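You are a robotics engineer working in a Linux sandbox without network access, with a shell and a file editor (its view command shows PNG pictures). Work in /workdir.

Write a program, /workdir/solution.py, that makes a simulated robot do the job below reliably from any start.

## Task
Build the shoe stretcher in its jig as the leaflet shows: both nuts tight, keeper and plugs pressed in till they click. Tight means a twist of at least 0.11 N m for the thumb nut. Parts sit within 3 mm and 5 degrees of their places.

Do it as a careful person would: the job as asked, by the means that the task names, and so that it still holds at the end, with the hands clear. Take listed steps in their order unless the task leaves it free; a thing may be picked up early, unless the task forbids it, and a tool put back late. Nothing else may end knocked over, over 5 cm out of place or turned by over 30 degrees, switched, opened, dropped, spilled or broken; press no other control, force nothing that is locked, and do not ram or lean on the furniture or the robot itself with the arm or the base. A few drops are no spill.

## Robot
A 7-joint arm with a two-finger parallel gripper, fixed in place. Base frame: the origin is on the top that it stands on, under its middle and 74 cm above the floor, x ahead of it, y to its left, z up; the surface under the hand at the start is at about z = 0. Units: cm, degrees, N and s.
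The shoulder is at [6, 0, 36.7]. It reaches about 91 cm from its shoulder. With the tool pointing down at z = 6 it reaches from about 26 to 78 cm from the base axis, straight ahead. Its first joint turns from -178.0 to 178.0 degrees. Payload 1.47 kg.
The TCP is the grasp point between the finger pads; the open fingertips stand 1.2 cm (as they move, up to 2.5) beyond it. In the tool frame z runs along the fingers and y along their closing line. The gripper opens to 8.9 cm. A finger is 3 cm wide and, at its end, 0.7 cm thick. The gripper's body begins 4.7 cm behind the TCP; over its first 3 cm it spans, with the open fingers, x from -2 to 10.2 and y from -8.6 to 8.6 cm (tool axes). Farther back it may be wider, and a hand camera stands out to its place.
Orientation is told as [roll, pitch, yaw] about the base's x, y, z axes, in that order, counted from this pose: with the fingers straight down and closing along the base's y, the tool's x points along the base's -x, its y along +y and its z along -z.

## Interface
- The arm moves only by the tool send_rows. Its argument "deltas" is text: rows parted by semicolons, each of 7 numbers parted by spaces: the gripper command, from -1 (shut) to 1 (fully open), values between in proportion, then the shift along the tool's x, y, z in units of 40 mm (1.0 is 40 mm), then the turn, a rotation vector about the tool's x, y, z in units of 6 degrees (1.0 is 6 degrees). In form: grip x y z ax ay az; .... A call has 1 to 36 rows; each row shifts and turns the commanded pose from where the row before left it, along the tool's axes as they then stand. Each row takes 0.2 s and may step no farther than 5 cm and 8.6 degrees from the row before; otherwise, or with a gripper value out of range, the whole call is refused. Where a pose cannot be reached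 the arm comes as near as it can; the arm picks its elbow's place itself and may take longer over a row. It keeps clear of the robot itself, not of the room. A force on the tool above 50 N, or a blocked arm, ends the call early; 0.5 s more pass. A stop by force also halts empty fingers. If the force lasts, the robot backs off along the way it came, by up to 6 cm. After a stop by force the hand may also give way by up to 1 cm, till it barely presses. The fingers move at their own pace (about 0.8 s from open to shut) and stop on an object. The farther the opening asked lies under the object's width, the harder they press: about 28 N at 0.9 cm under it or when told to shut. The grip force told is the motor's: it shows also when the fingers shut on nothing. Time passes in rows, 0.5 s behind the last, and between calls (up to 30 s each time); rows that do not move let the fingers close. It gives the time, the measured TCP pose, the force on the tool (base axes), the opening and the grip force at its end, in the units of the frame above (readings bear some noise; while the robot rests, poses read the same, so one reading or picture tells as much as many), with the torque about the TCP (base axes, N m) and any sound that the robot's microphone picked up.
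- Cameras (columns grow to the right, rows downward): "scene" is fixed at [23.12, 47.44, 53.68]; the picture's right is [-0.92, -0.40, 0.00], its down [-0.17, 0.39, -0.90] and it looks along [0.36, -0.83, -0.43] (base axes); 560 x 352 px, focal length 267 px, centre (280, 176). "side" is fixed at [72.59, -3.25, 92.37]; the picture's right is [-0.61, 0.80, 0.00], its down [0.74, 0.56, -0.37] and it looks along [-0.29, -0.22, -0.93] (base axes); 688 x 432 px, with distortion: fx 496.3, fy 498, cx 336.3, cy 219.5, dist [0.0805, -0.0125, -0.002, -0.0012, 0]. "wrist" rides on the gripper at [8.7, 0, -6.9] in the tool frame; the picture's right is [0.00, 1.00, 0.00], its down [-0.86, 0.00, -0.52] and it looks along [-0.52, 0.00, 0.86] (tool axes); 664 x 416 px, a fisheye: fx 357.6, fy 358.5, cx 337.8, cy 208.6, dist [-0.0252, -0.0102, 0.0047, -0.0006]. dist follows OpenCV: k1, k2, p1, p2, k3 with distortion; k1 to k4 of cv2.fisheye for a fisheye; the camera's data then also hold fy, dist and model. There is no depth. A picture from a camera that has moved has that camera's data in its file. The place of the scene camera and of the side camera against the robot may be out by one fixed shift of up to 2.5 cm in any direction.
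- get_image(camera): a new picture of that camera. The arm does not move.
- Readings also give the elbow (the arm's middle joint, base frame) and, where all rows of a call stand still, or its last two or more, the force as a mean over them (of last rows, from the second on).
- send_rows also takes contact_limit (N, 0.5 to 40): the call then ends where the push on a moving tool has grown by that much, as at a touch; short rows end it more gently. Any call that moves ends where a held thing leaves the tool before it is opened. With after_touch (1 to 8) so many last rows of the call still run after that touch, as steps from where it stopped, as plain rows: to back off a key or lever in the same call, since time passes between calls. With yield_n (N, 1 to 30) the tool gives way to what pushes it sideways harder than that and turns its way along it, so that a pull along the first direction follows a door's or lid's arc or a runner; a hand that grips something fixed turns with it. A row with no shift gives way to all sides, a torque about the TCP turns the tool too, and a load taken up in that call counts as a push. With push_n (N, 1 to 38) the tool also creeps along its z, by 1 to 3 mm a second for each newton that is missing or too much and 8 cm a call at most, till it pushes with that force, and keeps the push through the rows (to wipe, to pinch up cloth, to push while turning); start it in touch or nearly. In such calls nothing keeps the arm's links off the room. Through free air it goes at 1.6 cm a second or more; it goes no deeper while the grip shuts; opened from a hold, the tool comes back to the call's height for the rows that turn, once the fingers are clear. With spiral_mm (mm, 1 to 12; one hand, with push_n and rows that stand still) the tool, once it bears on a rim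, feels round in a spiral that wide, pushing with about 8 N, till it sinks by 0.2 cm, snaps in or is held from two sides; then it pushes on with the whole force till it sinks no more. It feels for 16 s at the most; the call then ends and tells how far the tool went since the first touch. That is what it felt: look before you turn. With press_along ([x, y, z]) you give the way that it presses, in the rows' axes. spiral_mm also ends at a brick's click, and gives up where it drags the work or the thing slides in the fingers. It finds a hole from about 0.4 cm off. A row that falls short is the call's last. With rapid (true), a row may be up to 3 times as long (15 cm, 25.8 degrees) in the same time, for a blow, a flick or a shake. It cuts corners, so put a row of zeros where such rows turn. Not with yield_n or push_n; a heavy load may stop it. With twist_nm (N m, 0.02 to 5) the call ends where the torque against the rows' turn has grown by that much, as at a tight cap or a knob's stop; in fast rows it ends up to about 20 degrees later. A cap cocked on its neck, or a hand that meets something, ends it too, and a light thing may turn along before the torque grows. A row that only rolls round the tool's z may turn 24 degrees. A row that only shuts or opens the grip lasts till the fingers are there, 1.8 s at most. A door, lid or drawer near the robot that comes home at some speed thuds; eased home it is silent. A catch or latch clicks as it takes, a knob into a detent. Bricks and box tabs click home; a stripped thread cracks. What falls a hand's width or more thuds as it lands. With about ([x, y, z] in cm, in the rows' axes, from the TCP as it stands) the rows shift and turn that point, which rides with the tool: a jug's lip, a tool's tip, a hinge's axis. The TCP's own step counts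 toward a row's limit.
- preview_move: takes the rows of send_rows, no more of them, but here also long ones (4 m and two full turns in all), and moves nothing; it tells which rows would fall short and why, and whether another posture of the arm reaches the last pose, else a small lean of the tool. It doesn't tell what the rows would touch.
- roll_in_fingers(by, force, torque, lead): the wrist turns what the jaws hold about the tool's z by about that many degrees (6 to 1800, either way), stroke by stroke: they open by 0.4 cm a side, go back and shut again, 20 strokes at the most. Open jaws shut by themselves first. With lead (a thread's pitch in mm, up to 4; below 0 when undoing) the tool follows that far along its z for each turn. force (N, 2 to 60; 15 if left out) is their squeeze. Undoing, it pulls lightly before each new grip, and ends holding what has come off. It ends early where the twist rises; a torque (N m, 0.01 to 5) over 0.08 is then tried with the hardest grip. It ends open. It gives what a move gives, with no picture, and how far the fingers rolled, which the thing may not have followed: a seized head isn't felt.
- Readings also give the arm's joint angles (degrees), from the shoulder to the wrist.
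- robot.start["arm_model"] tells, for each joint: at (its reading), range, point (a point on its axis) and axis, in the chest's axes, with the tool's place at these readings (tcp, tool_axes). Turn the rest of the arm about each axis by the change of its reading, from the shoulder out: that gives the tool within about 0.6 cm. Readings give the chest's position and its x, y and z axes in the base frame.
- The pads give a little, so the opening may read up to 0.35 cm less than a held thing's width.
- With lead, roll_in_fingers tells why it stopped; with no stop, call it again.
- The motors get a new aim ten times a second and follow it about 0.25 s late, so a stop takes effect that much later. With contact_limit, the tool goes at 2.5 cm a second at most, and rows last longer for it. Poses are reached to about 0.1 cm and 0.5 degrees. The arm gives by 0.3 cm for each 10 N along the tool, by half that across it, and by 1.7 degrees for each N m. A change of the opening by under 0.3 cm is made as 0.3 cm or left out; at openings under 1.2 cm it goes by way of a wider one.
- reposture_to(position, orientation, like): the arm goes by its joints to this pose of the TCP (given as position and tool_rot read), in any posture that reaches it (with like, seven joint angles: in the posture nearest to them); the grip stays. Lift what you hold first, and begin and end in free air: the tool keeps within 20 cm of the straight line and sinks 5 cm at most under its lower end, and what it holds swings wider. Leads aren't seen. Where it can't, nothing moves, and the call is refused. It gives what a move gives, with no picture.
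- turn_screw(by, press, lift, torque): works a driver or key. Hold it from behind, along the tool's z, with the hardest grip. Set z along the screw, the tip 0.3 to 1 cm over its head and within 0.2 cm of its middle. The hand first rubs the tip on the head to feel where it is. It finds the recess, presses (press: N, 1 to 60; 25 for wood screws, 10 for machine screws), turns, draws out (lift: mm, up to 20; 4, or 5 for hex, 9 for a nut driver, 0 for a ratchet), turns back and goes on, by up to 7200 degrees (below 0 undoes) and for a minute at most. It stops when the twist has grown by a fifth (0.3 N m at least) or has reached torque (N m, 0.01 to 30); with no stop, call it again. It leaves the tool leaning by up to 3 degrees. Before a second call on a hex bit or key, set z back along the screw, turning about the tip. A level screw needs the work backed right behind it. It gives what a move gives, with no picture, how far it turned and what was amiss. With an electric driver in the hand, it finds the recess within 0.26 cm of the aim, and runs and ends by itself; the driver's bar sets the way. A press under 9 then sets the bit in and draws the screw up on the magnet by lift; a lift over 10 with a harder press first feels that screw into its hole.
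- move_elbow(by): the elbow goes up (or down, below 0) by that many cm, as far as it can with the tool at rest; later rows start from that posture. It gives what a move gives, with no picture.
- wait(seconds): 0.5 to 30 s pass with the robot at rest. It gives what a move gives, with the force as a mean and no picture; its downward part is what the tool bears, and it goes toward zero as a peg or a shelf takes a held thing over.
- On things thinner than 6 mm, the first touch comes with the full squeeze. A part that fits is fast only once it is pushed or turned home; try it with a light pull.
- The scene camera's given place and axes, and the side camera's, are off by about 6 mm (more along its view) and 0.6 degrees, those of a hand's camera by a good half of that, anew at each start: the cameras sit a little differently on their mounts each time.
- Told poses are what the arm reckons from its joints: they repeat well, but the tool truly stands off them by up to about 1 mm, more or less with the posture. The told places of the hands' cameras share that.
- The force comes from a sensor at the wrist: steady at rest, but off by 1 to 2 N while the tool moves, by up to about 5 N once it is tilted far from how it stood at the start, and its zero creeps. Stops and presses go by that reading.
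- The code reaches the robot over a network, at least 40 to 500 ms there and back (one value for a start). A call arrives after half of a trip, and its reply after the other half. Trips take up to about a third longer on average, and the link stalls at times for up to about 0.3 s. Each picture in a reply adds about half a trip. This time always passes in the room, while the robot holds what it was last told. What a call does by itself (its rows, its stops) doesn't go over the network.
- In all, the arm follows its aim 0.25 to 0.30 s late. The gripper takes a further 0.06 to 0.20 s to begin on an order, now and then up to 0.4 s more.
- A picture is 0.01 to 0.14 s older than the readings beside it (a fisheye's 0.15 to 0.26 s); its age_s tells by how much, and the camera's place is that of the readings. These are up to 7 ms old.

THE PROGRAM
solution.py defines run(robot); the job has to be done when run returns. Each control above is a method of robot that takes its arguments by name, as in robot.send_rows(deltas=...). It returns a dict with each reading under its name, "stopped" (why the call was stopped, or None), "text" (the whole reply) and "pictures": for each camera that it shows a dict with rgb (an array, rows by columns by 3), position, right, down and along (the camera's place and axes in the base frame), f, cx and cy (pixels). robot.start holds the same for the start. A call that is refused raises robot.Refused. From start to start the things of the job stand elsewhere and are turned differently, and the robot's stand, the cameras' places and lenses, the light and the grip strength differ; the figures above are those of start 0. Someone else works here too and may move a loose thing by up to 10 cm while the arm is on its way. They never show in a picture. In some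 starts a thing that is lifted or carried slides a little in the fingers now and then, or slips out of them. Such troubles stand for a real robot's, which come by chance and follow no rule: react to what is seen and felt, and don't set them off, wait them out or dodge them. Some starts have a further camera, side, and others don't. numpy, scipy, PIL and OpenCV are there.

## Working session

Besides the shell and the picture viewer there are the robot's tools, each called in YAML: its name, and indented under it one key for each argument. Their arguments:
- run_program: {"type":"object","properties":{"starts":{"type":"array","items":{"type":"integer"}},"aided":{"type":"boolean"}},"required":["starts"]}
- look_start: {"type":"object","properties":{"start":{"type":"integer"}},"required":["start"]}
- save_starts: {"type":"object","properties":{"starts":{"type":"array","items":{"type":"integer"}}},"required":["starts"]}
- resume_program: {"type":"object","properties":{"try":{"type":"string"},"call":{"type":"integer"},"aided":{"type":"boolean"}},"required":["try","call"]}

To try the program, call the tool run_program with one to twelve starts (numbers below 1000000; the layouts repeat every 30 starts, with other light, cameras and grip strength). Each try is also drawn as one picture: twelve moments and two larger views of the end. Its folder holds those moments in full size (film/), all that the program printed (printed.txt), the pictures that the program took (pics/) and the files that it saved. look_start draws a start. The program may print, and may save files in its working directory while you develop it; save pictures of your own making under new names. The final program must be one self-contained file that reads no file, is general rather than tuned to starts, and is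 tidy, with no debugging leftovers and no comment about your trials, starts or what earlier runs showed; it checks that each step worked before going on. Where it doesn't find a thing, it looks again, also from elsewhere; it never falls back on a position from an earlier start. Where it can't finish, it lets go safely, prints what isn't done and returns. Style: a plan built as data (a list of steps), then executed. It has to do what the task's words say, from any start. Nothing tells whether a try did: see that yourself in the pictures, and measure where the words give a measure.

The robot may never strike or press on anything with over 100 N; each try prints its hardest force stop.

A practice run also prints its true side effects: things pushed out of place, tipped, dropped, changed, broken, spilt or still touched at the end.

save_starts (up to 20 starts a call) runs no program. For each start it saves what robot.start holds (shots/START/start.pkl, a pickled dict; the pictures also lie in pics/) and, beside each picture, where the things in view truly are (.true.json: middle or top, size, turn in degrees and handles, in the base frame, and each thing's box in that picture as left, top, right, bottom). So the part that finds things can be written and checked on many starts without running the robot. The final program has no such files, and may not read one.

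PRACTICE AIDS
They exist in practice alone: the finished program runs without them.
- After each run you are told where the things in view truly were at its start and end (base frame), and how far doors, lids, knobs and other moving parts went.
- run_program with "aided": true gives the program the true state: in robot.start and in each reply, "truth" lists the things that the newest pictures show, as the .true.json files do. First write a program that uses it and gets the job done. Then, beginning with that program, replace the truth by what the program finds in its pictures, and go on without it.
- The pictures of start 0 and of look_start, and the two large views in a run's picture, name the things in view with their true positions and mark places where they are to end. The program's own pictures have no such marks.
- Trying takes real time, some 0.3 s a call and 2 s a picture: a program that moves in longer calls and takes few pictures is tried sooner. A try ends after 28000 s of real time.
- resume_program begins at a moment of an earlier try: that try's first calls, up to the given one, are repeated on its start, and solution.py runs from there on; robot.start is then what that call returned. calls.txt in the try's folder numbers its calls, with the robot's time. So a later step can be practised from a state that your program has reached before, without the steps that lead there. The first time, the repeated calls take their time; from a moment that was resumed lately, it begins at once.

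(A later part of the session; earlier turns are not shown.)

```bash
cd /workdir/dev; cat src/80_build.py
```

```text
# ---------------------------------------------------------------- the plan

@dataclass
class Step:
    """One part to fit. `seat` gives its place from the poses of the `carriers`: the jig or earlier steps' parts.

    Heights over the seat: the part meets its guides at `entry` and is safely in them at `caught`.
    The fingers must have room at one of `drops`, the lower the better.
    """
    name: str
    shape: Shape
    carriers: tuple
    seat: callable
    finish: str
    entry: float
    caught: float
    drops: tuple = (0.0,)


def at(x, y, z):
    return lambda carrier: flat(*apply(carrier, (x, y, z)), yaw_of(carrier))


def spindle_seat(left, right, heel):
    middle = (apply(left, TOES[1].holes[1]) + apply(right, TOES[-1].holes[1])) / 2
    ahead = middle - heel[:3, 3]
    return flat(*middle[:2], POCKET_FLOOR + 3.38, math.atan2(ahead[1], ahead[0])) @ flat(-9.97, 0)


def link_seat(left, right):
    a, b = apply(left, (5.55, -0.5, 2.78)), apply(right, (5.55, 0.5, 2.78))
    return flat(*(a + b) / 2, math.atan2(b[0] - a[0], a[1] - b[1]))


JIG, LEFT, RIGHT, BACK = 'jig', 'left toe half', 'right toe half', 'heel block'
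PLAN = [
    Step(LEFT, TOES[1], (JIG,), at(6.75, 2.7, POCKET_FLOOR), 'lay', 0.4, 0.24),
    Step(RIGHT, TOES[-1], (JIG,), at(6.75, -2.7, POCKET_FLOOR), 'lay', 0.4, 0.24),
    Step(BACK, HEEL, (JIG,), at(-12.78, 0, POCKET_FLOOR), 'lay', 0.4, 0.24),
    Step('spindle', SPINDLE, (LEFT, RIGHT, BACK), spindle_seat, 'lay', 2.7, 0.35),
    Step('keeper', KEEPER, (BACK,), at(0.9, 0, 3.72), 'press', 0.95, 0.7, (-0.08, 0.4)),
    Step('toe link', LINK, (LEFT, RIGHT), link_seat, 'lay', 1.55, 0.9, (0.4,)),
    Step('left nut', NUT, (LEFT,), at(5.55, -0.5, 3.18), 'screw', 1.15, 0.75, (0.35,)),
    Step('right nut', NUT, (RIGHT,), at(5.55, 0.5, 3.18), 'screw', 1.15, 0.75, (0.35,)),
    Step('left instep plug', PLUG, (LEFT,), at(-3.03, -0.49, 3.3), 'press', 0.9, 0.72, (-0.14, 0.35)),
    Step('right instep plug', PLUG, (RIGHT,), at(-3.03, 0.49, 3.3), 'press', 0.9, 0.72, (-0.14, 0.35)),
    Step('left front plug', PLUG, (LEFT,), at(2.17, -0.1, 1.9), 'press', 0.9, 0.72, (-0.14, 0.35)),
    Step('right front plug', PLUG, (RIGHT,), at(2.17, 0.1, 1.9), 'press', 0.9, 0.72, (-0.14, 0.35)),
]
ATTEMPTS = 10
AWKWARD = 9.0  # the cost of a grasp above which a part that lies on its side is first set more upright
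TAPS = box(*[np.linspace(-0.48, 0.48, 25)] * 2, [0])
TAP_PUSH, TAP_REACH = 11.0, 0.12
HELD_PUSH, HARDEST_PUSH = 30.0, 44.0
NUT_TORQUE, NUT_LEAD, NUT_TRAVEL = 0.18, 0.75, 0.45
KNOB_DOWN = pose((-5.85, 0, 1.95), turn(Y * rad(-12))) @ flat(5.85, 0)  # from the spindle's seat: its rod just over the heel


def way_in(step, seat):
    """The stations on a part's way down to just over its guides, each as the motion that takes it there from its seat.

    A knob that belongs under the robot's plate comes in low, from the side.
    """
    points = apply(seat, step.shape.points)
    if step.shape is SPINDLE and under_plate(points):
        low = seat @ KNOB_DOWN @ inv(seat)
        for aside in (shifted(low, side * length * seat[:3, 1]) for length in range(3, 20) for side in (1, -1)):
            if not under_plate(apply(aside, points), 2.5):
                return np.array([shifted(aside, Z * 1.5), aside, low, pose(Z * 1.3)])
    return pose([Z * (step.entry + over) for over in (1.7, 1.0, 0.45)])


# ---------------------------------------------------------------- handling things

def squared(held, grip):
    """A thing's pose in the tool's frame once the jaws have centred it and turned it square to them."""
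    if grip.around is None:
        across = held[:3, :3] @ grip.across
        swing = np.cross(across, Y * np.sign(across[1]))
    else:
        around = held[:3, :3] @ grip.around
        swing = np.cross(around, unit(around * (1, 0, 1)))
    centre = apply(held, grip.centre)
    return pose(centre * (1, 0, 1), turn(swing)) @ shifted(held, -centre)


class Handler:
    """Picks things up and sets them down. `held` is the pose of `thing` in the tool's frame."""

    def __init__(self, robot):
        self.hand = Hand(robot)
        self.scout = Scout(self.hand)
        self.thing = self.grasp = self.held = None
        self.troubled = []

    @property
    def bench(self):
        return self.scout.bench

    def troubles_at(self, thing):
        return sum(np.linalg.norm(thing.middle - point) < 1.5 for point in self.troubled)

    def take(self, thing, grasp):
        hand, shape, self.thing, self.grasp = self.hand, thing.shape, thing, grasp
        hand.travel(shifted(grasp.pick, Z * 3.0), grasp.q_pick, self.bench.heights(), grasp.opening)
        view = hand.look()
        seen, agreed = fit(shape.outlined if tilt_of(thing.pose) > rad(20) else shape, thing.pose, [view],
                           np.r_[0.06, 0.06, 0.02, 0.002, 0.002, 0.005], (0.3, 0.2, 0.12))
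        if agreed < 0.3 and not self.troubles_at(thing):
            raise Trouble('the %s is no longer where it was' % shape.name)
        if agreed < 0.62 and shape in (PLUG, NUT, KEEPER) and not thing.doubts:
            thing.doubts, self.thing = (view,), None
            raise Trouble('the %s does not lie as it seemed to' % shape.name)
        if agreed >= 0.3:
            grasp.pick, thing.pose = seen @ inv(thing.pose) @ grasp.pick, seen
        thing.doubts = ()
        hand.follow([shifted(grasp.pick, Z * 1.5)], 1.0)
        if not hand.follow([grasp.pick], 0.5, contact_limit=6) and gap(hand.pose, grasp.pick)[0] > 0.3:
            raise Trouble('the fingers do not come down round the %s' % shape.name)
        hand.set_opening(0)
        if not -0.55 < hand.opening - grasp.grip.width < 0.25:
            hand.set_opening(grasp.opening)
            raise Trouble('the fingers missed the %s' % shape.name)
        self.held = squared(inv(hand.pose) @ thing.pose, grasp.grip)
        hand.load, hand.gripped = apply(self.held, shape.points), hand.opening
        hand.rise(2.0, 1.0)

    def look_in_hand(self):
        """Measures the held thing, which may have slid in the fingers; gives the picture, with the thing left out."""
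        view, shape = self.hand.look(), self.thing.shape.outlined
        T = view.hand @ self.held
        if shape.size > 3.5:
            firm = fit(shape, T, [view], np.r_[0.05, 0.02, 0.05, 0.003, 0.005, 0.003], (0.3, 0.2, 0.12), view.hand[:3, :3])
            slid = fit(shape, T, [view], np.r_[0.25, 0.02, 0.4, 0.003, 0.2, 0.003], (0.9, 0.6, 0.4, 0.3, 0.2, 0.12), view.hand[:3, :3])
            T = slid[0] if slid[1] > firm[1] + 0.1 else firm[0]
        else:
            T, agreed = fit(shape, T, [view], np.r_[0.035, 0.035, 0.15, 0.015, 0.015, 0.003], (0.4, 0.3, 0.2, 0.12))
            if agreed < 0.5 and shape is PLUG and not self.troubles_at(self.thing):
                raise Trouble('the %s does not sit in the fingers as planned' % shape.name)
        self.held = inv(view.hand) @ T
        self.hand.load = apply(self.held, shape.points)
        view.cover([apply(T, piece) for piece, _ in shape.pieces])
        return view

    def let_go(self, opening):
        self.thing.pose = self.hand.pose @ self.held
        self.hand.set_opening(opening)

    def set_down(self, put, q, opening):
        self.hand.travel(shifted(put, Z * 1.8), q, self.bench.heights(self.thing))
        self.hand.touch(shifted(put, -Z * 0.25), 4)
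        self.let_go(opening)
        if abs(put[2, 1]) > 0.6:  # the thing rests on the lower finger
            self.hand.follow([self.hand.aim @ pose(-Z * 3.0)], 0.4)
        self.hand.rise(3.0)

    def aside_grasp(self, thing, heights, next_grasp):
        """A grasp that takes a thing to a lay-by, more upright if it can, and so that `next_grasp` is a good one; or None."""
        chain, now = self.hand.chain, tilt_of(thing.pose)
        as_it_is = min(map(tipped, thing.shape.rests), key=lambda rest: abs(tilt_of(rest) - now) - 0.02 * rest[2] @ thing.pose[2, :3])
        for attitude in [lay for lay in map(tipped, thing.shape.lays) if tilt_of(lay) < now - rad(20)] + [as_it_is]:
            goals, choices = lay_bys(self.bench, thing, attitude, chain.shoulder), []
            ready = next_grasp and tilt_of(attitude) < rad(60 if thing.shape.size < 3.5 else 10)
            while len(goals) and len(choices) < 7:
                grasp = choose_grasp(chain, heights, thing, goals, rough=True)
                if grasp is None:
                    break
                goal = grasp.put @ inv(grasp.pick) @ thing.pose
                later = getattr(next_grasp(goal), 'cost', 99.0) if ready else 0.0
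                choices.append((grasp.cost + later, grasp))
                axis = 2 if thing.shape.round else 0
                goals = goals[(goals[:, :3, axis] @ goal[:3, axis] < 0.95) & (later > 2.0)]
            if choices:
                return min(choices, key=lambda choice: choice[0])[1]
        return None

    def put_aside(self, thing, next_grasp=None, waiting=()):
        """Lays a freshly measured thing on the free table.

        If it can't be taken, it is slid into the open, or its nearest neighbour is laid aside in its stead,
        or else the hand makes do with less room.
        """
        heights = self.bench.heights(thing)
        grasp = self.aside_grasp(thing, heights, next_grasp)
        if grasp is None:
            if self.nudge(thing):
                return
            apart = {other: other.distance(np.concatenate(thing.pieces())).min() for other in self.bench.movable(thing, *waiting)}
            if min(apart.values(), default=np.inf) < 16:
                other = min(apart, key=apart.get)
                if self.scout.inspect(other):
                    self.put_aside(other, waiting=(thing, *waiting))
                return
            grasp = self.aside_grasp(thing, Heights(cells=heights.cells, snug=True), next_grasp)
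        if grasp is None:
            raise Trouble('no way to take the %s' % thing.shape.name)
        self.take(thing, grasp)
        self.set_down(grasp.put, grasp.q_put, grasp.release)

    def nudge(self, thing):
        """Slides a hemmed-in small thing into the open with the shut fingertips; tells whether there is a way to."""
        hand, bench, self.thing = self.hand, self.bench, thing
        push = thing.shape.size < 3.5 and choose_nudge(hand.chain, bench.heights(thing), thing, yaw_of(bench.jig))
        if push:
            tool, q, shift = push
            hand.travel(shifted(tool, Z * 3.0), q, bench.heights(), 0.0)
            if not hand.touch(tool, 6, 0.5) or gap(hand.pose, tool)[0] < 0.3:
                hand.touch(shifted(hand.aim, shift), 10, 0.5)
            thing.pose = shifted(thing.pose, (hand.pose - tool)[:3, 3] * (1, 1, 0))
            hand.follow([shifted(hand.aim, -0.3 * unit(shift))])
            hand.rise(3.0)
        return bool(push)

    def way_out(self):
        """The pose and posture in which to be rid of the held thing: at a lay-by if the fingers have room, else where it lay."""
        grasp, chain, heights = self.grasp, self.hand.chain, self.bench.heights(self.thing)
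        puts = lay_bys(self.bench, self.thing, (grasp.put @ self.held)[:3, :3], chain.shoulder).reshape(-1, 4, 4) @ inv(self.held)
        puts = puts[heights.room(apply(puts, finger_points(grasp.opening))) > 0.05]
        if len(puts):
            q, costs = arm_cost(chain, puts, grasp.grip.width, heights)
            best = np.argmin(costs + lean_cost(puts[:, 2]))
            if np.isfinite(costs[best]):
                return puts[best], q[best]
        return grasp.pick, grasp.q_pick

    def free_hand(self):
        """Sets what the hand holds down on the free table, or else where it is, and lifts the hand."""
        hand = self.hand
        try:
            hand.rise(3.5)
            if hand.gripped:
                self.set_down(*self.way_out(), self.grasp.opening)
        except Trouble:
            if hand.gripped:
                hand.gripped = 0.0
                hand.touch(shifted(hand.aim, -Z * hand.aim[2, 3]), 4)
                self.let_go(hand.opening + 0.8)
                hand.rise(3.5)

    def recover(self):
        """After a trouble: frees the hand, forgets where the thing in work was, and looks round there and where it happened."""
        places = [self.hand.pose[:3, 3] * (1, 1, 0)]
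        self.free_hand()
        bench, thing, self.thing = self.bench, self.thing, None
        if thing and thing in bench.things and not thing.fitted:
            self.troubled.append(thing.middle)
            bench.things.remove(thing)
            places = np.array([thing.middle * (1, 1, 0)] + places)
            for spot in places[thinned(places, 8.0)]:
                views = self.scout.pictures(spot, 2, (30, 36, 43), (25, 15, 35, 45))
                bench.notice_big(views)
                bench.notice_small(views, spot, 12)


# ---------------------------------------------------------------- doing the steps

class Builder(Handler):
    """Carries out the plan's steps. `fitted` holds each step's part from when it is in its guides."""

    def __init__(self, robot):
        super().__init__(robot)
        self.fitted = {}

    def seat(self, step):
        return step.seat(*(self.bench.jig if name == JIG else self.fitted[name].pose for name in step.carriers))

    def remeasure(self, step, views, shift):
        """Refines the poses of the wooden parts that carry a step's seat, which may have moved by about `shift` in their pockets."""
        for part in (self.fitted[name] for name in step.carriers if name != JIG):
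            T = fit(self.bench.exposed(part), part.pose, views, shift * np.r_[1, 1, 0.7, 1e-3, 1e-3, 0.06], (0.3, 0.2, 0.12))[0]
            part.pose = flat(*T[:2, 3], POCKET_FLOOR, yaw_of(T))

    def seat_seen(self, step, view):
        """A step's seat as one picture shows it, unless that is too far from what is known of the jig."""
        self.remeasure(step, [view], 0.08)
        seat = self.seat(step)
        seen = step.seat(fit_jig([view], self.bench.jig, (0.2, 0.12))) if JIG in step.carriers else seat
        return seen if gap(seen, seat)[0] < 0.2 else seat

    def grasp_for(self, step, thing, *ignored):
        heights, seat = self.bench.heights(thing, *ignored), self.seat(step)
        goals, via = equivalents(step.shape, seat), [motion for motion in way_in(step, seat) if tilt_of(motion) > 0.01]
        grasps = [choose_grasp(self.hand.chain, heights, thing, goals, drop=drop, lean=rad(40), via=via) for drop in step.drops]
        return min(filter(None, grasps), key=lambda grasp: grasp.cost + 1.5 * grasp.drop, default=None)

    def on_seat(self, step, thing):
        return Thing(step.shape, self.seat(step)).distance(thing.middle) < thing.shape.size

    def litter(self, step):
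        """Loose parts that are in a step's way: all that lie on the jig while the big parts go in, later those on the seat."""
        return [thing for thing in self.bench.on_jig() if thing.shape is not step.shape and self.troubles_at(thing) < 2
                and (step.shape.size > 3.5 or self.on_seat(step, thing))]

    def prepare(self, step):
        """Clears what is in the way and brings the step's part where it can be taken; gives the part and the grasp."""
        for attempt in range(12):
            litter = self.litter(step)
            if litter:
                if self.scout.inspect(litter[0]) and litter[0] in self.litter(step):
                    self.put_aside(litter[0])
                continue
            thing = self.scout.find(step.shape, lambda things: min(things, key=lambda t: self.troubles_at(t) - 3 * self.on_seat(step, t)))
            if self.troubles_at(thing) % 3 == 2 and thing.shape is not LINK and self.nudge(thing):
                continue
            grasp = self.grasp_for(step, thing)
            if grasp and (grasp.cost < AWKWARD or tilt_of(thing.pose) < rad(60) or attempt > 2):
                return thing, grasp
            others = self.bench.movable(thing)
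            grasp = None if grasp else self.grasp_for(step, thing, *others)
            if grasp:
                points = apply(np.array([grasp.pick, grasp.put]), np.r_[finger_points(grasp.opening), body_points(grasp.opening)])
                other = min(others, key=lambda other: other.distance(points.reshape(-1, 3)).min())
                if self.scout.inspect(other):
                    self.put_aside(other, waiting=(thing,))
            else:
                self.put_aside(thing, lambda goal: self.grasp_for(step, Thing(thing.shape, goal), thing))
        raise Trouble('the %s cannot be got at' % step.name)

    def slide_in(self, step, put):
        """Lowers a big part, and feels round with it if it stops short; tells whether it is in its guides."""
        hand = self.hand
        hand.touch(shifted(put, -Z * 0.25))
        if hand.pose[2, 3] - put[2, 3] > step.caught:
            hand.feel_round()
        return hand.pose[2, 3] - put[2, 3] < step.caught + 0.05

    def tap_in(self, step, put, astray):
        """Pushes a small part down at the likeliest spot round its place, then at the next, till it sinks into its guides.

        The guides are sought about `astray` off the place.
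        """
        hand, touches, ends = self.hand, [], []
        nearby = np.linalg.norm(TAPS[:, None] - TAPS, axis=2) < TAP_REACH + 0.03
        sunk, safe = 0.0, step.caught - 0.1
        for _ in range(12):
            chance = np.exp(-0.5 * ((np.linalg.norm(TAPS, axis=1) - astray) / 0.16) ** 2)
            for end in ends:
                chance[np.linalg.norm((TAPS - end)[:, :2], axis=1) < TAP_REACH] *= 10 if end[2] < sunk else 0.1
            spot = shifted(put, TAPS[(nearby @ chance).argmax()])
            hand.follow([shifted(spot, Z * (max(touches, default=step.entry) + 0.4))], 0.5, contact_limit=8)
            hand.touch(shifted(spot, -Z * 0.25), step=0.15)
            touches.append(hand.pose[2, 3] - put[2, 3])
            if not safe < touches[-1] < step.entry + 0.5:
                return touches[-1] <= safe
            ends.append(hand.bear_down(TAP_PUSH, put[2, 3] + safe)[1] - put[:3, 3])
            sunk = np.clip(np.percentile(touches, 70) - 0.55 * (step.entry - step.caught), safe, step.caught + 0.2)
            if ends[-1][2] < sunk or hand.clicked:
                return True
            hand.rise(0.5)
        return False

    def insert(self, step):
        """Brings the held part into its guides; gives the tool's pose for the part in its seat."""
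        hand = self.hand
        start = way_in(step, self.seat(step))[0] @ self.grasp.put
        hand.travel(start, hand.chain.solve(start[None], self.grasp.q_put)[0][0], self.bench.heights(self.thing))
        for astray in (0.0, 0.3, 0.15):
            seat = self.seat_seen(step, self.look_in_hand())
            put = nearest_like(step.shape, seat, hand.pose @ self.held) @ inv(self.held)
            if gap(put, self.grasp.put)[1] > rad(25):
                raise Trouble('the %s has turned in the fingers' % step.name)
            way = way_in(step, seat) @ put
            hand.follow(way[1:], 0.7, rad(3), contact_limit=8)
            if self.slide_in(step, put) if step.shape.size > 3.5 else self.tap_in(step, put, astray):
                return put
            hand.rise(0.6)
            hand.follow(way[::-1], 1.0, rad(3))
        raise Trouble('the %s does not go into its place' % step.name)

    def place(self, step):
        """Fetches a step's part and leaves it in its guides, pressed in if that is asked and the fingers have room."""
        self.take(*self.prepare(step))
        put = self.insert(step)
        if step.finish == 'press':
            reached = self.hand.bear_down(HELD_PUSH, put[2, 3] + self.grasp.drop - 0.02)[1]
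            off = reached - put[:3, 3]
            if not self.hand.clicked and (off[2] > step.caught or np.linalg.norm(off[:2]) > 0.6):
                raise Trouble('the %s does not enter its holes' % step.name)
        self.let_go(self.grasp.release)
        self.thing.fitted, self.fitted[step.name] = True, self.thing
        self.thing.home = step.finish == 'lay' or step.finish == 'press' and self.hand.clicked
        self.hand.rise(3.0)

    def press(self, step, part):
        """Presses a part that stands in its holes with the shut fingertips; tells whether it is felt to be home."""
        hand, seat = self.hand, self.seat(step)
        top = np.r_[part.middle[:2], seat[2, 3] + step.shape.points[:, 2].max()]
        push, part.presses = choose_push(hand.chain, self.bench.heights(part), top, seat[:3, 1]), part.presses + 1
        if push is None:
            return False
        tool, q = push
        hand.travel(shifted(tool, Z * 2.4), q, self.bench.heights())
        hand.set_opening(0)
        hand.touch(shifted(tool, -Z * 0.35))
        proud, home = hand.pose[2, 3] - tool[2, 3], False
        if proud < step.entry + 0.05:
            load = hand.bear_down(HARDEST_PUSH, tool[2, 3] - 0.4)[0]
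            home = hand.clicked or load > HARDEST_PUSH - 5 and proud < 0.2
        hand.rise(3.0)
        return home

    def screw(self, step, part):
        """Runs a nut that stands on its stud down, and tells whether it is tight."""
        hand, seat, grip = self.hand, self.seat(step), NUT.grips[0]
        height = np.clip(part.middle[2] - 0.5 - seat[2, 3], 0, NUT_TRAVEL)
        point = np.r_[part.middle[:2], seat[2, 3] + 0.2 + tip_depth(grip.width)]
        tools = pose(point, hand_axes(HEADINGS))
        q, costs = arm_cost(hand.chain, tools, grip.width, self.bench.heights())
        best = (costs + abs(q[:, 6])).argmin()
        hand.travel(shifted(tools[best], Z * 3.0), q[best], self.bench.heights(), grip.width + 1.2)
        stops = 0
        for _ in range(7):
            upright = pose(point + Z * height, hand_axes(yaw_of(hand.pose @ pose(rotation=DOWN))))
            hand.follow([upright], 0.5, contact_limit=6)
            rolled, tight = hand.roll(720, NUT_TORQUE, NUT_LEAD)
            height = max(height - 0.1 * NUT_LEAD * rolled / 360, 0)
            stops = stops + 1 if tight and rolled < 30 else int(tight)
            if stops == 2 or not (rolled or tight):
                break
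        hand.rise(3.0)
        hand.unwind()
        return stops == 2

    def in_seat(self, step, like, views):
        """Measures a step's part near its seat: the part as seen, the seat, whether it is in its guides, and whether it is down."""
        self.remeasure(step, views, 0.15)
        shape, big = step.shape, step.shape.size > 3.5
        seat = nearest_like(shape, self.seat(step), like)
        seen = Thing(shape, *fit(shape, seat, views, np.r_[0.5, 0.5, 0.5, [0.02 if big else 0.1] * 3]))
        off = seen.middle - apply(seat, shape.centre)
        near = np.linalg.norm(off[:2]) < (0.4 if JIG in step.carriers else 0.3) and gap(seen.pose, seat)[1] < rad(4 if big else 12)
        return seen, seat, near and seen.score > 0.45, off[2] < 0.27

    def check(self, step):
        """Looks at a step's part, and raises Trouble unless it is home in its seat."""
        part, views = self.fitted[step.name], []
        for distances, slants in (((18, 22, 27), (35, 25, 45)), ((24, 28, 32), (45, 20, 55))):
            views += self.scout.pictures(part.middle, 2, np.add(distances, step.shape.size / 2), slants)
            seen, seat, guided, down = self.in_seat(step, part.pose, views)
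            if guided and down and part.home:
                part.pose = flat(*seen.pose[:2, 3], POCKET_FLOOR, yaw_of(seen.pose)) if step.shape in LEAST_SCORE else seat
                return
            if guided and not part.home:
                break
        if part.home and step.finish != 'lay' and not guided:
            return
        part.pose, part.home, self.thing = seen.pose, False, None if seen.score > 0.55 else part
        if not guided or step.finish == 'lay' or part.presses >= 2:
            part.fitted, part.presses = False, 0
            self.troubled += [] if self.thing else [part.middle]
            del self.fitted[step.name]
        raise Trouble('the %s is not home' % step.name)

    def adopt(self, step):
        """Looks whether a missing part lies at its seat and notes it, as fitted if it stands in its guides; tells whether it does."""
        seat = self.seat(step)
        views = self.scout.pictures(apply(seat, step.shape.centre), 3, np.add((20, 24, 28), step.shape.size / 2), (35, 25, 45))
        seen, _, guided, _ = self.in_seat(step, seat, views)
        if guided:
            seen.fitted, seen.home, self.fitted[step.name] = True, step.finish == 'lay', seen
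        if guided or seen.score > 0.55:
            self.bench.things.append(seen)
        return guided

    def do(self, step):
        try:
            if step.name not in self.fitted:
                self.place(step)
        except Missing:
            if not self.adopt(step):
                raise
        part = self.fitted[step.name]
        if not part.home:
            part.home = {'press': self.press, 'screw': self.screw}[step.finish](step, part)
        self.check(step)

    def persist(self, action):
        """Tries an action until it works; gives the last trouble if it never does."""
        faults = FAULTS + (self.hand.robot.Refused,)
        for _ in range(ATTEMPTS):
            try:
                return action()
            except faults as trouble:
                last = trouble
            with suppress(*faults):
                self.recover()
        return last


def run(robot):
    builder, left = Builder(robot), list(PLAN)
    trouble = builder.persist(builder.scout.survey)
    while left and not trouble:
        trouble = builder.persist(lambda: builder.do(left[0]))
        left = left if trouble else left[1:]
    with suppress(robot.Refused, *FAULTS):
        builder.free_hand()
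        builder.hand.rise(6.0)
    if trouble:
        print('Stopped: %s. Not done: %s.' % (trouble, ', '.join(step.name for step in left)))
    else:
        print('The shoe stretcher is built.')
```

```bash
cd /workdir/dev; cat src/55_bench.py src/70_eye.py src/40_space.py
```

```text
# ---------------------------------------------------------------- what is known of the bench

SMALL = {'red': [SLEEVE], 'steel': [LINK], 'brass': [NUT, KEEPER, SPACER], 'black': [PLUG, KNURLED_NUT]}
LEAST_SCORE = {HEEL: 4.8, TOES[1]: 4.4, TOES[-1]: 4.4}


@dataclass(eq=False)
class Thing:
    shape: Shape
    pose: np.ndarray
    score: float = 0.0
    fitted: bool = False
    home: bool = False
    presses: int = 0
    doubts: tuple = ()  # pictures that did not bear out the pose

    @property
    def middle(self):
        return apply(self.pose, self.shape.centre)

    def pieces(self, but=()):
        return [apply(self.pose, piece) for k, (piece, _) in enumerate(self.shape.pieces) if k not in but]

    def distance(self, points):
        """How far points lie from the thing's box."""
        local, corners = apply(inv(self.pose), points), self.shape.points
        return np.linalg.norm(local - np.clip(local, corners.min(0), corners.max(0)), axis=-1)

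    def covers(self, point):
        """Whether a point lies in the thing or all but on it."""
        local = np.r_[apply(inv(self.pose), point), 1]
        return any((faces @ local).max() < 0.3 for faces in self.shape.faces)


class Bench:
    """The jig, the fixtures round it and the things that lie about."""

    def __init__(self, jig, board, leaflet):
        self.jig, self.board, self.leaflet, self.things = jig, board, leaflet, []
        self.ground = Heights()
        self.ground.add(apply(jig, prism(JIG_OUTLINE, 0, JIG_TOP)))
        for pocket in POCKETS:
            self.ground.add(apply(jig, prism(pocket, 0, 0)), POCKET_FLOOR, sunk=True)
        for piece, _ in BOARD.pieces:
            self.ground.add(apply(board, piece))
        for hole in BOARD.holes:
            self.ground.add(apply(board, hole + ring(0.45, 0, 8)), 1.0, sunk=True)
        self.fixtures = self.ground.plus(robot_stand() + leaflet_steps(leaflet) + [apply(jig, piece) for piece in NEXT_JOB + [WALL]])

    def greys(self):
        """Pieces that cover the jig's pockets and the leaflet, which in the shade look much like a plug."""
        return ([apply(self.jig, prism(pocket, POCKET_FLOOR, JIG_TOP)) for pocket in POCKETS]
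                + [apply(self.leaflet, box((x, x + 3), ys, [0]) @ LEAN.T) for x in range(-21, 21, 3) for ys in ((0, 4), (4, 10))])

    @property
    def floor(self):
        """What a loose thing may rest on."""
        return self.ground.plus(piece for thing in self.things if thing.fitted for piece in thing.pieces())

    def heights(self, *without):
        return self.fixtures.plus(piece for thing in self.things if thing not in without for piece in thing.pieces())

    def exposed(self, thing):
        """A thing's shape with only those marks that no part fitted to it covers."""
        covers = [apply(inv(thing.pose) @ t.pose, t.shape.points) for t in self.things if t.fitted and t.shape not in LEAST_SCORE]

        def free(point):
            return all(np.linalg.norm(points - point, axis=1).min() > 1.1 for points in covers)

        return replace(thing.shape, holes=[hole for hole in thing.shape.holes if free(hole)],
                       pieces=[(piece, colour if free(piece.mean(0)) else None) for piece, colour in thing.shape.pieces])

    def holds(self, points):
        """Whether points lie in this job's part of the bench."""
        x, y, _ = apply(inv(self.jig), points).T
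        along, behind, _ = apply(inv(self.leaflet), points).T
        return (x > -48.5) & (x < 45.5) & (y > -33) & (y < 43) & ((behind < 0) | (abs(along) > 21))

    def loose(self, *shapes):
        return sorted((t for t in self.things if t.shape in shapes and not t.fitted), key=lambda t: -t.score)

    def movable(self, *but):
        """The loose parts of this job."""
        return [thing for thing in self.things if thing.shape.grips and not thing.fitted and thing not in but]

    def on_jig(self):
        """The loose parts that lie on the jig or over it, the biggest first."""
        def over(thing):
            x, y, _ = apply(inv(self.jig) @ thing.pose, thing.shape.points).T
            return ((abs(x) < 16.8) & (abs(y) < 5.8)).any()

        return sorted(filter(over, self.movable()), key=lambda t: -t.shape.size)

    def things_at(self, point):
        return [thing for thing in self.things if thing.shape not in (SPINDLE, LINK) and thing.covers(point)]

    def scene(self, colour):
        """The surroundings in which to look for loose small things of a colour."""
        others = [thing for thing in self.things if thing.fitted or thing.shape not in SMALL[colour]]
        hidden = [piece for thing in others for piece, (_, own) in zip(thing.pieces(), thing.shape.pieces)
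                  if own == colour or own == 'steel' and colour == 'black' or own and thing.shape is SPINDLE]
        return Scene(self.floor, self.heights(*(t for t in self.things if t.shape not in LEAST_SCORE)), hidden)

    def woodwork(self, but=None):
        """The surroundings in which to look for a wooden thing by its outline."""
        others = [thing for thing in self.things if thing is not but and (thing.shape in LEAST_SCORE or thing.shape is SPINDLE)]
        hidden = [piece for thing in others for piece in thing.pieces()] + Thing(BOARD, self.board).pieces(but=[0])
        return Scene(self.floor, self.heights(*(thing for thing in self.things if thing not in others)), hidden)

    def notice_big(self, views, least=1.05):
        """Adds the spindle, the toe halves and the heel block where they are not known and the pictures show them.

        A wooden part that does not show its holes has to score `least` by its outline.
        """
        known = [thing.shape for thing in self.things]
        if not views:
            return
        if SPINDLE not in known:
            T, agreed = find_spindle(views, self.holds)
            if agreed > 0.35:
                self.things.append(Thing(SPINDLE, T, agreed))
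        for shapes in ([toe for toe in TOES.values() if toe not in known], [HEEL] * (HEEL not in known)):
            for score, shape, T in find_by_holes(shapes, views, self.floor, self.holds) if shapes else []:
                if score > LEAST_SCORE[shape] and not self.loose(shape) and not self.things_at(apply(T, shape.centre)):
                    self.things.append(Thing(shape, T, score))
        while missing := [shape for shape in LEAST_SCORE if all(thing.shape is not shape for thing in self.things)]:
            scene = self.woodwork()
            spots = timber_spots(views, scene.hidden)
            found = [Thing(shape, *find_by_outline(shape, spot, [view for view in views if view.sees(spot)], scene))
                     for spot in spots[self.holds(spots)] for shape in missing]
            if all(thing.score < least for thing in found):
                break
            self.things.append(max(found, key=lambda thing: thing.score))

    def notice_small(self, views, centre=None, radius=np.inf, but=None):
        """Renews the loose small things round a centre from the pictures; without a centre, only adds to them."""
        def wanted(points):
            return self.holds(points) & (True if centre is None else np.linalg.norm((points - centre)[:, :2], axis=1) < radius)

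        if not views:
            return
        if centre is not None:
            heights, eyes = self.heights(), np.array([view.eye for view in views])
            for thing in self.loose(*sum(SMALL.values(), [])):
                top = thing.middle + Z * 0.5
                if (thing is not but and wanted(top[None])[0] and all(view.sees(top + ring(1.2, 0, 4)).all() for view in views)
                        and in_sight(heights, top, eyes, 1.6).all()):
                    self.things.remove(thing)
        linked = any(thing.fitted and thing.shape is LINK for thing in self.things)
        self.things = [thing for thing in self.things if not (linked and thing in self.loose(LINK))]  # there is only one link
        for colour, shapes in SMALL.items():
            for shape, T, agreed in [] if linked and LINK in shapes else spot_small(shapes, views, self.scene(colour), wanted):
                middle = apply(T, shape.centre)
                if not self.things_at(middle) and all(np.linalg.norm(t.middle - middle) > 1.3 for t in self.things):
                    self.things.append(Thing(shape, T, agreed))


# ---------------------------------------------------------------- looking for things

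SEARCH_SPOTS = [(-25, 8), (0, 8), (25, 8), (22, -17), (-24, -16), (-32, 28), (32, 28), (0, -19), (-44, 4), (0, 18)]
UNDER_PLATE = np.array([(11, 19, 3), (11, -10, 3), (-2, 19, 3), (-2, -10, 3), (11, 5, 3)], float)


class Scout:
    """Takes pictures with the hand's camera and keeps the bench's record up to date."""

    def __init__(self, hand):
        self.hand, self.bench, self.dismissed = hand, None, []

    def peer(self, point, heights, distances, slants, others=()):
        """A picture of a point, from the first distance and slant if possible, and from another side than `others`."""
        hand = self.hand
        tools = np.concatenate([hand.camera_poses(point, distance, rad(slants), HEADINGS) for distance in distances])
        costs = np.repeat(0.25 * np.arange(len(distances)), len(tools) // len(distances))
        costs += np.tile(0.3 * np.arange(len(slants)), len(tools) // len(slants))
        eyes = apply(tools, [CAMERA_MOUNT[:3, 3]])[:, 0]
        for other in others:
            along = unit(eyes - point) @ unit(other.eye - point)
            opposite = -unit(eyes - point)[:, :2] @ unit(other.eye - point)[:2]
            costs += 4 * np.maximum(along - np.cos(rad(1.1 * slants[0] + 10)), 0) + 4 * np.maximum(opposite - 0.3, 0)
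        q, reached = hand.chain.solve(tools)
        costs += 0.08 * abs(q - hand.joints).sum(1) + 2.0 * ~in_sight(heights, point, eyes, 1.6) + 2 * np.maximum(abs(q[:, 6]) - 2.5, 0)
        costs += 2 * np.maximum(-q[:, 1], 0) + (1.5 * ~in_sight(self.bench.ground, point, eyes, 0.5) if self.bench else 0)
        costs += 5 * behind_stand(eyes[:, None], point + ring(3.0, 1.0, 6)).mean(1)
        free = np.flatnonzero(reached)
        free = free[hand.clearance(tools[free], q[free], heights, FULL_OPENING) > 1.5] if len(free) else free
        best = free[np.argsort(costs[free])]
        for plan, k in [(hand.route, k) for k in best[:6]] + [(hand.detour, k) for k in best[:1]]:
            if plan(tools[k], q[k], heights) is not None:
                hand.travel(tools[k], q[k], heights, FULL_OPENING)
                return hand.look()
        return None

    def pictures(self, point, count, distances, slants, heights=None, earlier=()):
        """So many pictures of a point from different sides, added to the `earlier` ones."""
        views, heights = list(earlier), heights or self.bench.heights()
        for _ in range(count):
            view = self.peer(point, heights, distances, slants, views)
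            views += [view] if view else []
        return views

    def overview(self, point, heights=None):
        return self.pictures(point, 1, (43, 48, 36), (0, 10, 20, 30, 40, 50), heights)

    def peek(self, point):
        return self.pictures(point, 2, (26, 30, 22), (55, 45, 65, 35))

    def survey(self):
        """Finds the jig, the board and the leaflet, sets the camera right, and notes what lies about."""
        hand, unknown = self.hand, Heights(27.5).plus(robot_stand())
        hand.rise(max(32 - hand.pose[2, 3], 0.5))
        views, jig, ahead = [], None, hand.chain.azimuth(hand.pose)
        for swing in (0, -0.8, 0.8, -1.6, 1.6, 0.4, -0.4):
            if jig is None:
                views += self.overview(hand.chain.shoulder * (1, 1, 0) + 45 * turn(Z * (ahead + swing))[:, 0], unknown)
                jig = spot_jig(views)
        if jig is None:
            raise Trouble('the jig is not to be seen')
        unknown.add(apply(jig, WALL))
        for x, y in SEARCH_SPOTS[:3]:
            views += self.overview(apply(jig, (x, y, 0)), unknown)
        jig = calibrate(views, jig, hand.lens)
        board = find_fixture(BOARD, jig, views, np.arange(0, 14, 0.7), np.arange(12, 19, 0.5))
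        leaflet = find_fixture(LEAFLET, jig, views, np.arange(-12, 8, 1.0), np.arange(20, 30, 0.5))
        if board is None or leaflet is None:
            raise Trouble('the parts board or the leaflet is not to be seen')
        cautious = Bench(jig, board, leaflet).fixtures
        cautious.cells = np.maximum(cautious.cells, 5.5)
        close = self.pictures(apply(jig, (0, 0, JIG_TOP)), 2, (21, 24, 28), (20, 10, 30), cautious)
        views += close
        self.bench = Bench(calibrate(views, jig, hand.lens), board, leaflet)
        hand.lens.greys, hand.lens.board = self.bench.greys(), Thing(BOARD, board).pieces()[:1]
        self.bench.notice_big(views)
        self.bench.notice_small(views)

    def inspect(self, thing):
        """Measures a loose thing from close by and tells whether it is there; forgets it if not."""
        bench, point = self.bench, thing.middle

        def near(points):
            return thing.distance(points) < 2.5

        if thing.shape is SPINDLE:
            views = self.pictures(point, 2, (24, 28, 34), (30, 20, 40, 50))
            T, score = find_spindle(views, near) if views else (None, 0)
            shape, found = SPINDLE, score > 0.35
        elif thing.shape in LEAST_SCORE:
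            views = self.pictures(point, 2, (20, 24, 30), (25, 15, 35, 45, 55))
            fitted = [other.shape for other in bench.things if other.fitted]
            kin = [HEEL] if thing.shape is HEEL else [toe for toe in TOES.values() if toe not in fitted]
            score, shape, T = (views and find_by_holes(kin, views, bench.floor, near) or [(0, thing.shape, None)])[0]
            found = score > LEAST_SCORE[shape]
            if not found and find_by_outline(thing.shape, point, views, bench.woodwork(thing))[1] > 0.55:
                views += self.pictures(point, 3, (21, 25, 30), (52, 42, 32))
                shape, (T, score) = thing.shape, find_by_outline(thing.shape, point, views, bench.woodwork(thing))
                found = score > 0.72
        else:
            slants = (30, 20, 40, 50) if thing.shape is LINK else (57, 48, 38, 28)
            views, colour = thing.doubts, thing.shape.colour
            for count in (2, 1):
                views = self.pictures(point, count, (16, 19, 23, 28), slants, earlier=views)
                shape, T, score = find_small(SMALL[colour], point, views, bench.scene(colour), fine=True)
                if not (shape is PLUG and 0.25 < score < 0.78):
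                    break
            twins = [other for other in bench.things_at(apply(T, shape.centre)) if other is not thing] if shape else []
            found = score > 0.4 and not any(other.fitted or other.shape in LEAST_SCORE for other in twins)
            bench.things = [other for other in bench.things if not (found and other in twins)]
        if found:
            for other in bench.loose(shape) if shape in LEAST_SCORE else ():  # there is one toe half of each hand
                other.shape = thing.shape
            T = levelled(shape, T, views, bench.floor) if shape in LEAST_SCORE else settled(shape, T, bench.floor)
            thing.shape, thing.pose, thing.score = shape, T, score
        else:
            bench.things.remove(thing)
        if views:
            bench.notice_small(views, point, thing.shape.size + 5, but=thing)
        return found

    def find(self, shape, choose):
        """A loose thing of this shape, freshly measured. Looks about until it has one, at last also at things of its colour."""
        bench = self.bench
        overviews = [(self.overview, apply(bench.jig, (x, y, 0))) for x, y in SEARCH_SPOTS]
        looks = overviews[3:] + overviews[:3] + [(self.peek, spot) for spot in UNDER_PLATE[bench.holds(UNDER_PLATE)]] + overviews[3:]
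        while looks:
            kin = SMALL[shape.colour] if shape in (PLUG, NUT, KEEPER) and len(looks) <= 7 else [shape]
            doubts = {thing: sum(thing.distance(point) < 0.3 for point in self.dismissed) + (thing.shape is not shape)
                      for thing in bench.loose(*kin)}
            fewest = min(doubts.values(), default=2)
            if fewest < 2 and len(self.dismissed) < 25:
                thing = choose([thing for thing in doubts if doubts[thing] == fewest])
                point = thing.middle
                if self.inspect(thing) and thing.shape is shape:
                    return thing
                self.dismissed.append(point)
                looks.insert(0, (self.overview, point * (1, 1, 0)))
            elif shape in LEAST_SCORE:
                bench.things = [thing for thing in bench.things if thing not in doubts]
            look, spot = looks.pop(0)
            views = look(spot)
            bench.notice_big(views, 1.05 if len(looks) > 7 else 0.6)
            bench.notice_small(views)
        self.dismissed.clear()
        raise Missing('no %s to be found' % shape.name)


# ---------------------------------------------------------------- free space

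def filled(corners, step):
    """Points on the edges and faces of a box given by its 8 corners, in the order of box()."""
    c = corners.reshape(2, 2, 2, 3)
    counts = [max(2, math.ceil(np.linalg.norm(e - c[0, 0, 0]) / step) + 1) for e in (c[1, 0, 0], c[0, 1, 0], c[0, 0, 1])]
    share = np.stack(np.meshgrid(*(np.linspace(0, 1, n) for n in counts), indexing='ij'), -1).reshape(-1, 3)
    share = share[((share == 0) | (share == 1)).any(1)]
    weights = np.stack([1 - share, share], -1)
    return np.einsum('ni,nj,nk,ijkd->nd', weights[:, 0], weights[:, 1], weights[:, 2], c)


def finger_points(opening, narrowest=None, margin=0.1):
    """Points on the fingers, which taper to their ends, over the way that they close from `opening` to `narrowest`."""
    inner = (opening if narrowest is None else narrowest) / 2
    half, tip = opening / 2, max(tip_depth(opening), tip_depth(2 * inner))
    across, outer = (-1.5 - margin, 1.5 + margin), half + 0.7 + margin
    end = box(across, (inner, outer), (tip, tip - 1.5))
    end[[3, 7], 1] += 0.3
    points = np.r_[filled(end, 0.4), filled(box(across, (inner, outer + 0.6), (tip - 1.5, tip - 4.0)), 0.8)]
    return np.r_[points, points * (1, -1, 1)]


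def body_points(opening):
    """Points on the fingers' links, the gripper's body and the camera."""
    half, tip = opening / 2, tip_depth(opening)
    return np.concatenate([filled(box((-1.6, 1.6), (-half - 2.2, half + 2.2), (tip - 4.0, tip - 5.6)), 1.6),
                           filled(box((-2, 2), (-half - 4.2, half + 4.2), (tip - 5.9, -8.0)), 1.8),
                           filled(box((6.8, 10.4), (-2.2, 2.2), (-4.7, -10.0)), 1.8),
                           filled(box((3.0, 9.0), (-1.2, 1.2), (-8.5, -13.0)), 1.8),
                           filled(box((-3.0, 3.0), (-6.0, 6.0), (-8.0, -11.0)), 2.0)]
                          + [ring(4.8, z, 14) for z in np.arange(-11, -26, -2.5)])


BOWL = np.r_[ring(1.0, 0, 12), ring(0.87, -0.5, 10), ring(0.5, -0.87, 6), [-Z]]


def link_points(points):
    """Points on the undersides of the forearm and the wrist, from the joints' points of many postures."""
    elbow, wrist, head = points[:, 3], points[:, 5], points[:, 6]
    balls = [(elbow + (wrist - elbow) * s, 7.5) for s in np.linspace(0, 1, 6)] + [((wrist + head) / 2, 6.0)]
    return np.concatenate([centre[:, None] + radius * BOWL for centre, radius in balls], 1)


class Heights:
    """The height of whatever stands at each spot of the bench."""

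    CORNER, CELL, SHAPE = np.array([-40.0, -90.0]), 0.125, (1440, 1200)

    def __init__(self, floor=0.0, cells=None, snug=False):
        self.cells = np.full(self.SHAPE, floor, np.float32) if cells is None else cells
        self.snug, self.coarse = snug, None

    def plus(self, pieces):
        heights = Heights(cells=self.cells.copy(), snug=self.snug)
        for piece in pieces:
            heights.add(piece)
        return heights

    def add(self, points, top=None, sunk=False):
        """Enters a convex piece, as high as its highest point; sunk: a hollow with its floor at `top`."""
        hull = cv2.convexHull(np.float32((points[:, :2] - self.CORNER) / self.CELL))[:, 0]
        low = np.clip(np.floor(hull.min(0)).astype(int), 0, self.SHAPE[::-1])
        high = np.clip(np.ceil(hull.max(0)).astype(int) + 1, 0, self.SHAPE[::-1])
        patch = self.cells[low[1]:high[1], low[0]:high[0]]
        if patch.size:
            mask = np.zeros(patch.shape, np.uint8)
            cv2.fillConvexPoly(mask, np.int32((hull - low) * 16), 1, shift=4)
            top = points[:, 2].max() if top is None else top
            patch[mask > 0] = top if sunk else np.maximum(patch[mask > 0], top)
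        self.coarse = None

    def at(self, points, wide=False):
        """Heights under points; wide: the greatest within about 1 cm, or half of that if the heights are snug."""
        cells, size = self.cells, self.CELL
        if wide:
            if self.coarse is None:
                self.coarse = np.ascontiguousarray(cv2.dilate(cells, np.ones((7, 7) if self.snug else (13, 13)))[::4, ::4])
            cells, size = self.coarse, 4 * size
        index = np.rint((points[..., :2] - self.CORNER) / size).astype(int)
        return cells[np.clip(index[..., 1], 0, cells.shape[0] - 1), np.clip(index[..., 0], 0, cells.shape[1] - 1)]

    def room(self, points, wide=False):
        """The least height of each set of points over what is under them."""
        return (points[..., 2] - self.at(points, wide)).min(-1)


def in_sight(heights, points, eyes, start):
    """Whether nothing stands between points and eyes, from a distance `start` off the points on."""
    line = points[..., None, :] + unit(eyes - points)[..., None, :] * np.geomspace(start, 16, 40)[:, None]
    return (line[..., 2] > heights.at(line)).all(-1) & ~behind_stand(eyes, points)


SWEEP = np.array([2.2, 2.2, 1, 1.6, 1, 1, 1])  # how far each joint moves the hand, against the others
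POSTURES = rad([(-170, -15, 0, 45, -170, -90, -165), (170, 80, 0, 160, 170, 110, 165)])


def joint_line(a, b, step):
    """Postures on the straight way from a to b, without a."""
    count = max(1, math.ceil((abs(b - a) * SWEEP).max() / step))
    return a + (b - a) * np.arange(1, count + 1)[:, None] / count


def joint_way(ends, free):
    """Postures that join two ends and pass the test `free`, found by growing a tree from each; or None."""
    dice, trees = np.random.default_rng(0), [([end], [None]) for end in ends]

    def grow(tree, aim, most):
        nodes, parents = tree
        near = np.linalg.norm((np.array(nodes) - aim) * SWEEP, axis=1).argmin()
        line = joint_line(nodes[near], aim, rad(2))[:most]
        for part in np.split(line, np.arange(4, len(line), 12)):
            count = np.r_[free(part), False].argmin()
            if count:
                nodes.append(part[count - 1])
                parents.append(near)
                near = len(nodes) - 1
            if count < len(part):
                break
        return nodes[near]

    def branch(tree):
        nodes, parents = tree
        chain = [len(nodes) - 1]
        while parents[chain[-1]] is not None:
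            chain.append(parents[chain[-1]])
        return [nodes[k] for k in chain]

    for count in range(1200):
        first, second = trees[count % 2], trees[1 - count % 2]
        aim = np.clip(dice.choice(first[0]) + dice.normal(0, 0.5, 7) / SWEEP, *POSTURES)
        tip = grow(first, aim, 28)
        if tip is first[0][-1] and np.allclose(grow(second, tip, None), tip):
            nodes, way = branch(trees[0])[::-1] + branch(trees[1]), [ends[0]]
            while len(nodes) > 1:
                far = next(k for k in range(len(nodes) - 1, 0, -1) if k == 1 or free(joint_line(nodes[0], nodes[k], rad(2))).all())
                way, nodes = way + list(joint_line(nodes[0], nodes[far], rad(3))), nodes[far:]
            return np.array(way[1:])
    return None


def robot_stand():
    """The raised plate that carries the arm, its pedestal, the arm's own column, and the post behind it with its flange."""
    return [box(*PLATE), ring(10.0, 7.3, 24, (6, 0)), ring(6.5, 22.0, 16, (6, 0)), ring(3.0, 44.0, 12, (6, 0)),
            ring(3.0, 90.0, 12, (-10, 17)), ring(4.5, 11.5, 12, (-10, 17))]


def under_plate(points, margin=0.8):
    """Whether any of the points lies under the raised plate, or nearly."""
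    low, high = np.array(PLATE).T
    return ((points[:, :2] > low[:2] - margin) & (points[:, :2] < high[:2] + margin) & (points[:, 2:] < low[2])).all(1).any()


def leaflet_steps(T):
    """Boxes that cover a leaning leaflet and its stand."""
    return [apply(T, box((-21.2, 21.2), (y - 0.15, 20), [min(27, 2 * y + 0.5)])) for y in np.arange(0, 14, 0.25)]


# In the jig's frame: the wall behind the bench, and the things of the next job.
WALL = box((-150, 150), (43.5, 150), [200])
NEXT_JOB = [box((44.5, 95), (-5, 24), [5.5]), box((52, 95), (-8, 24), [18])] + leaflet_steps(flat(65.6, 24.5))
```

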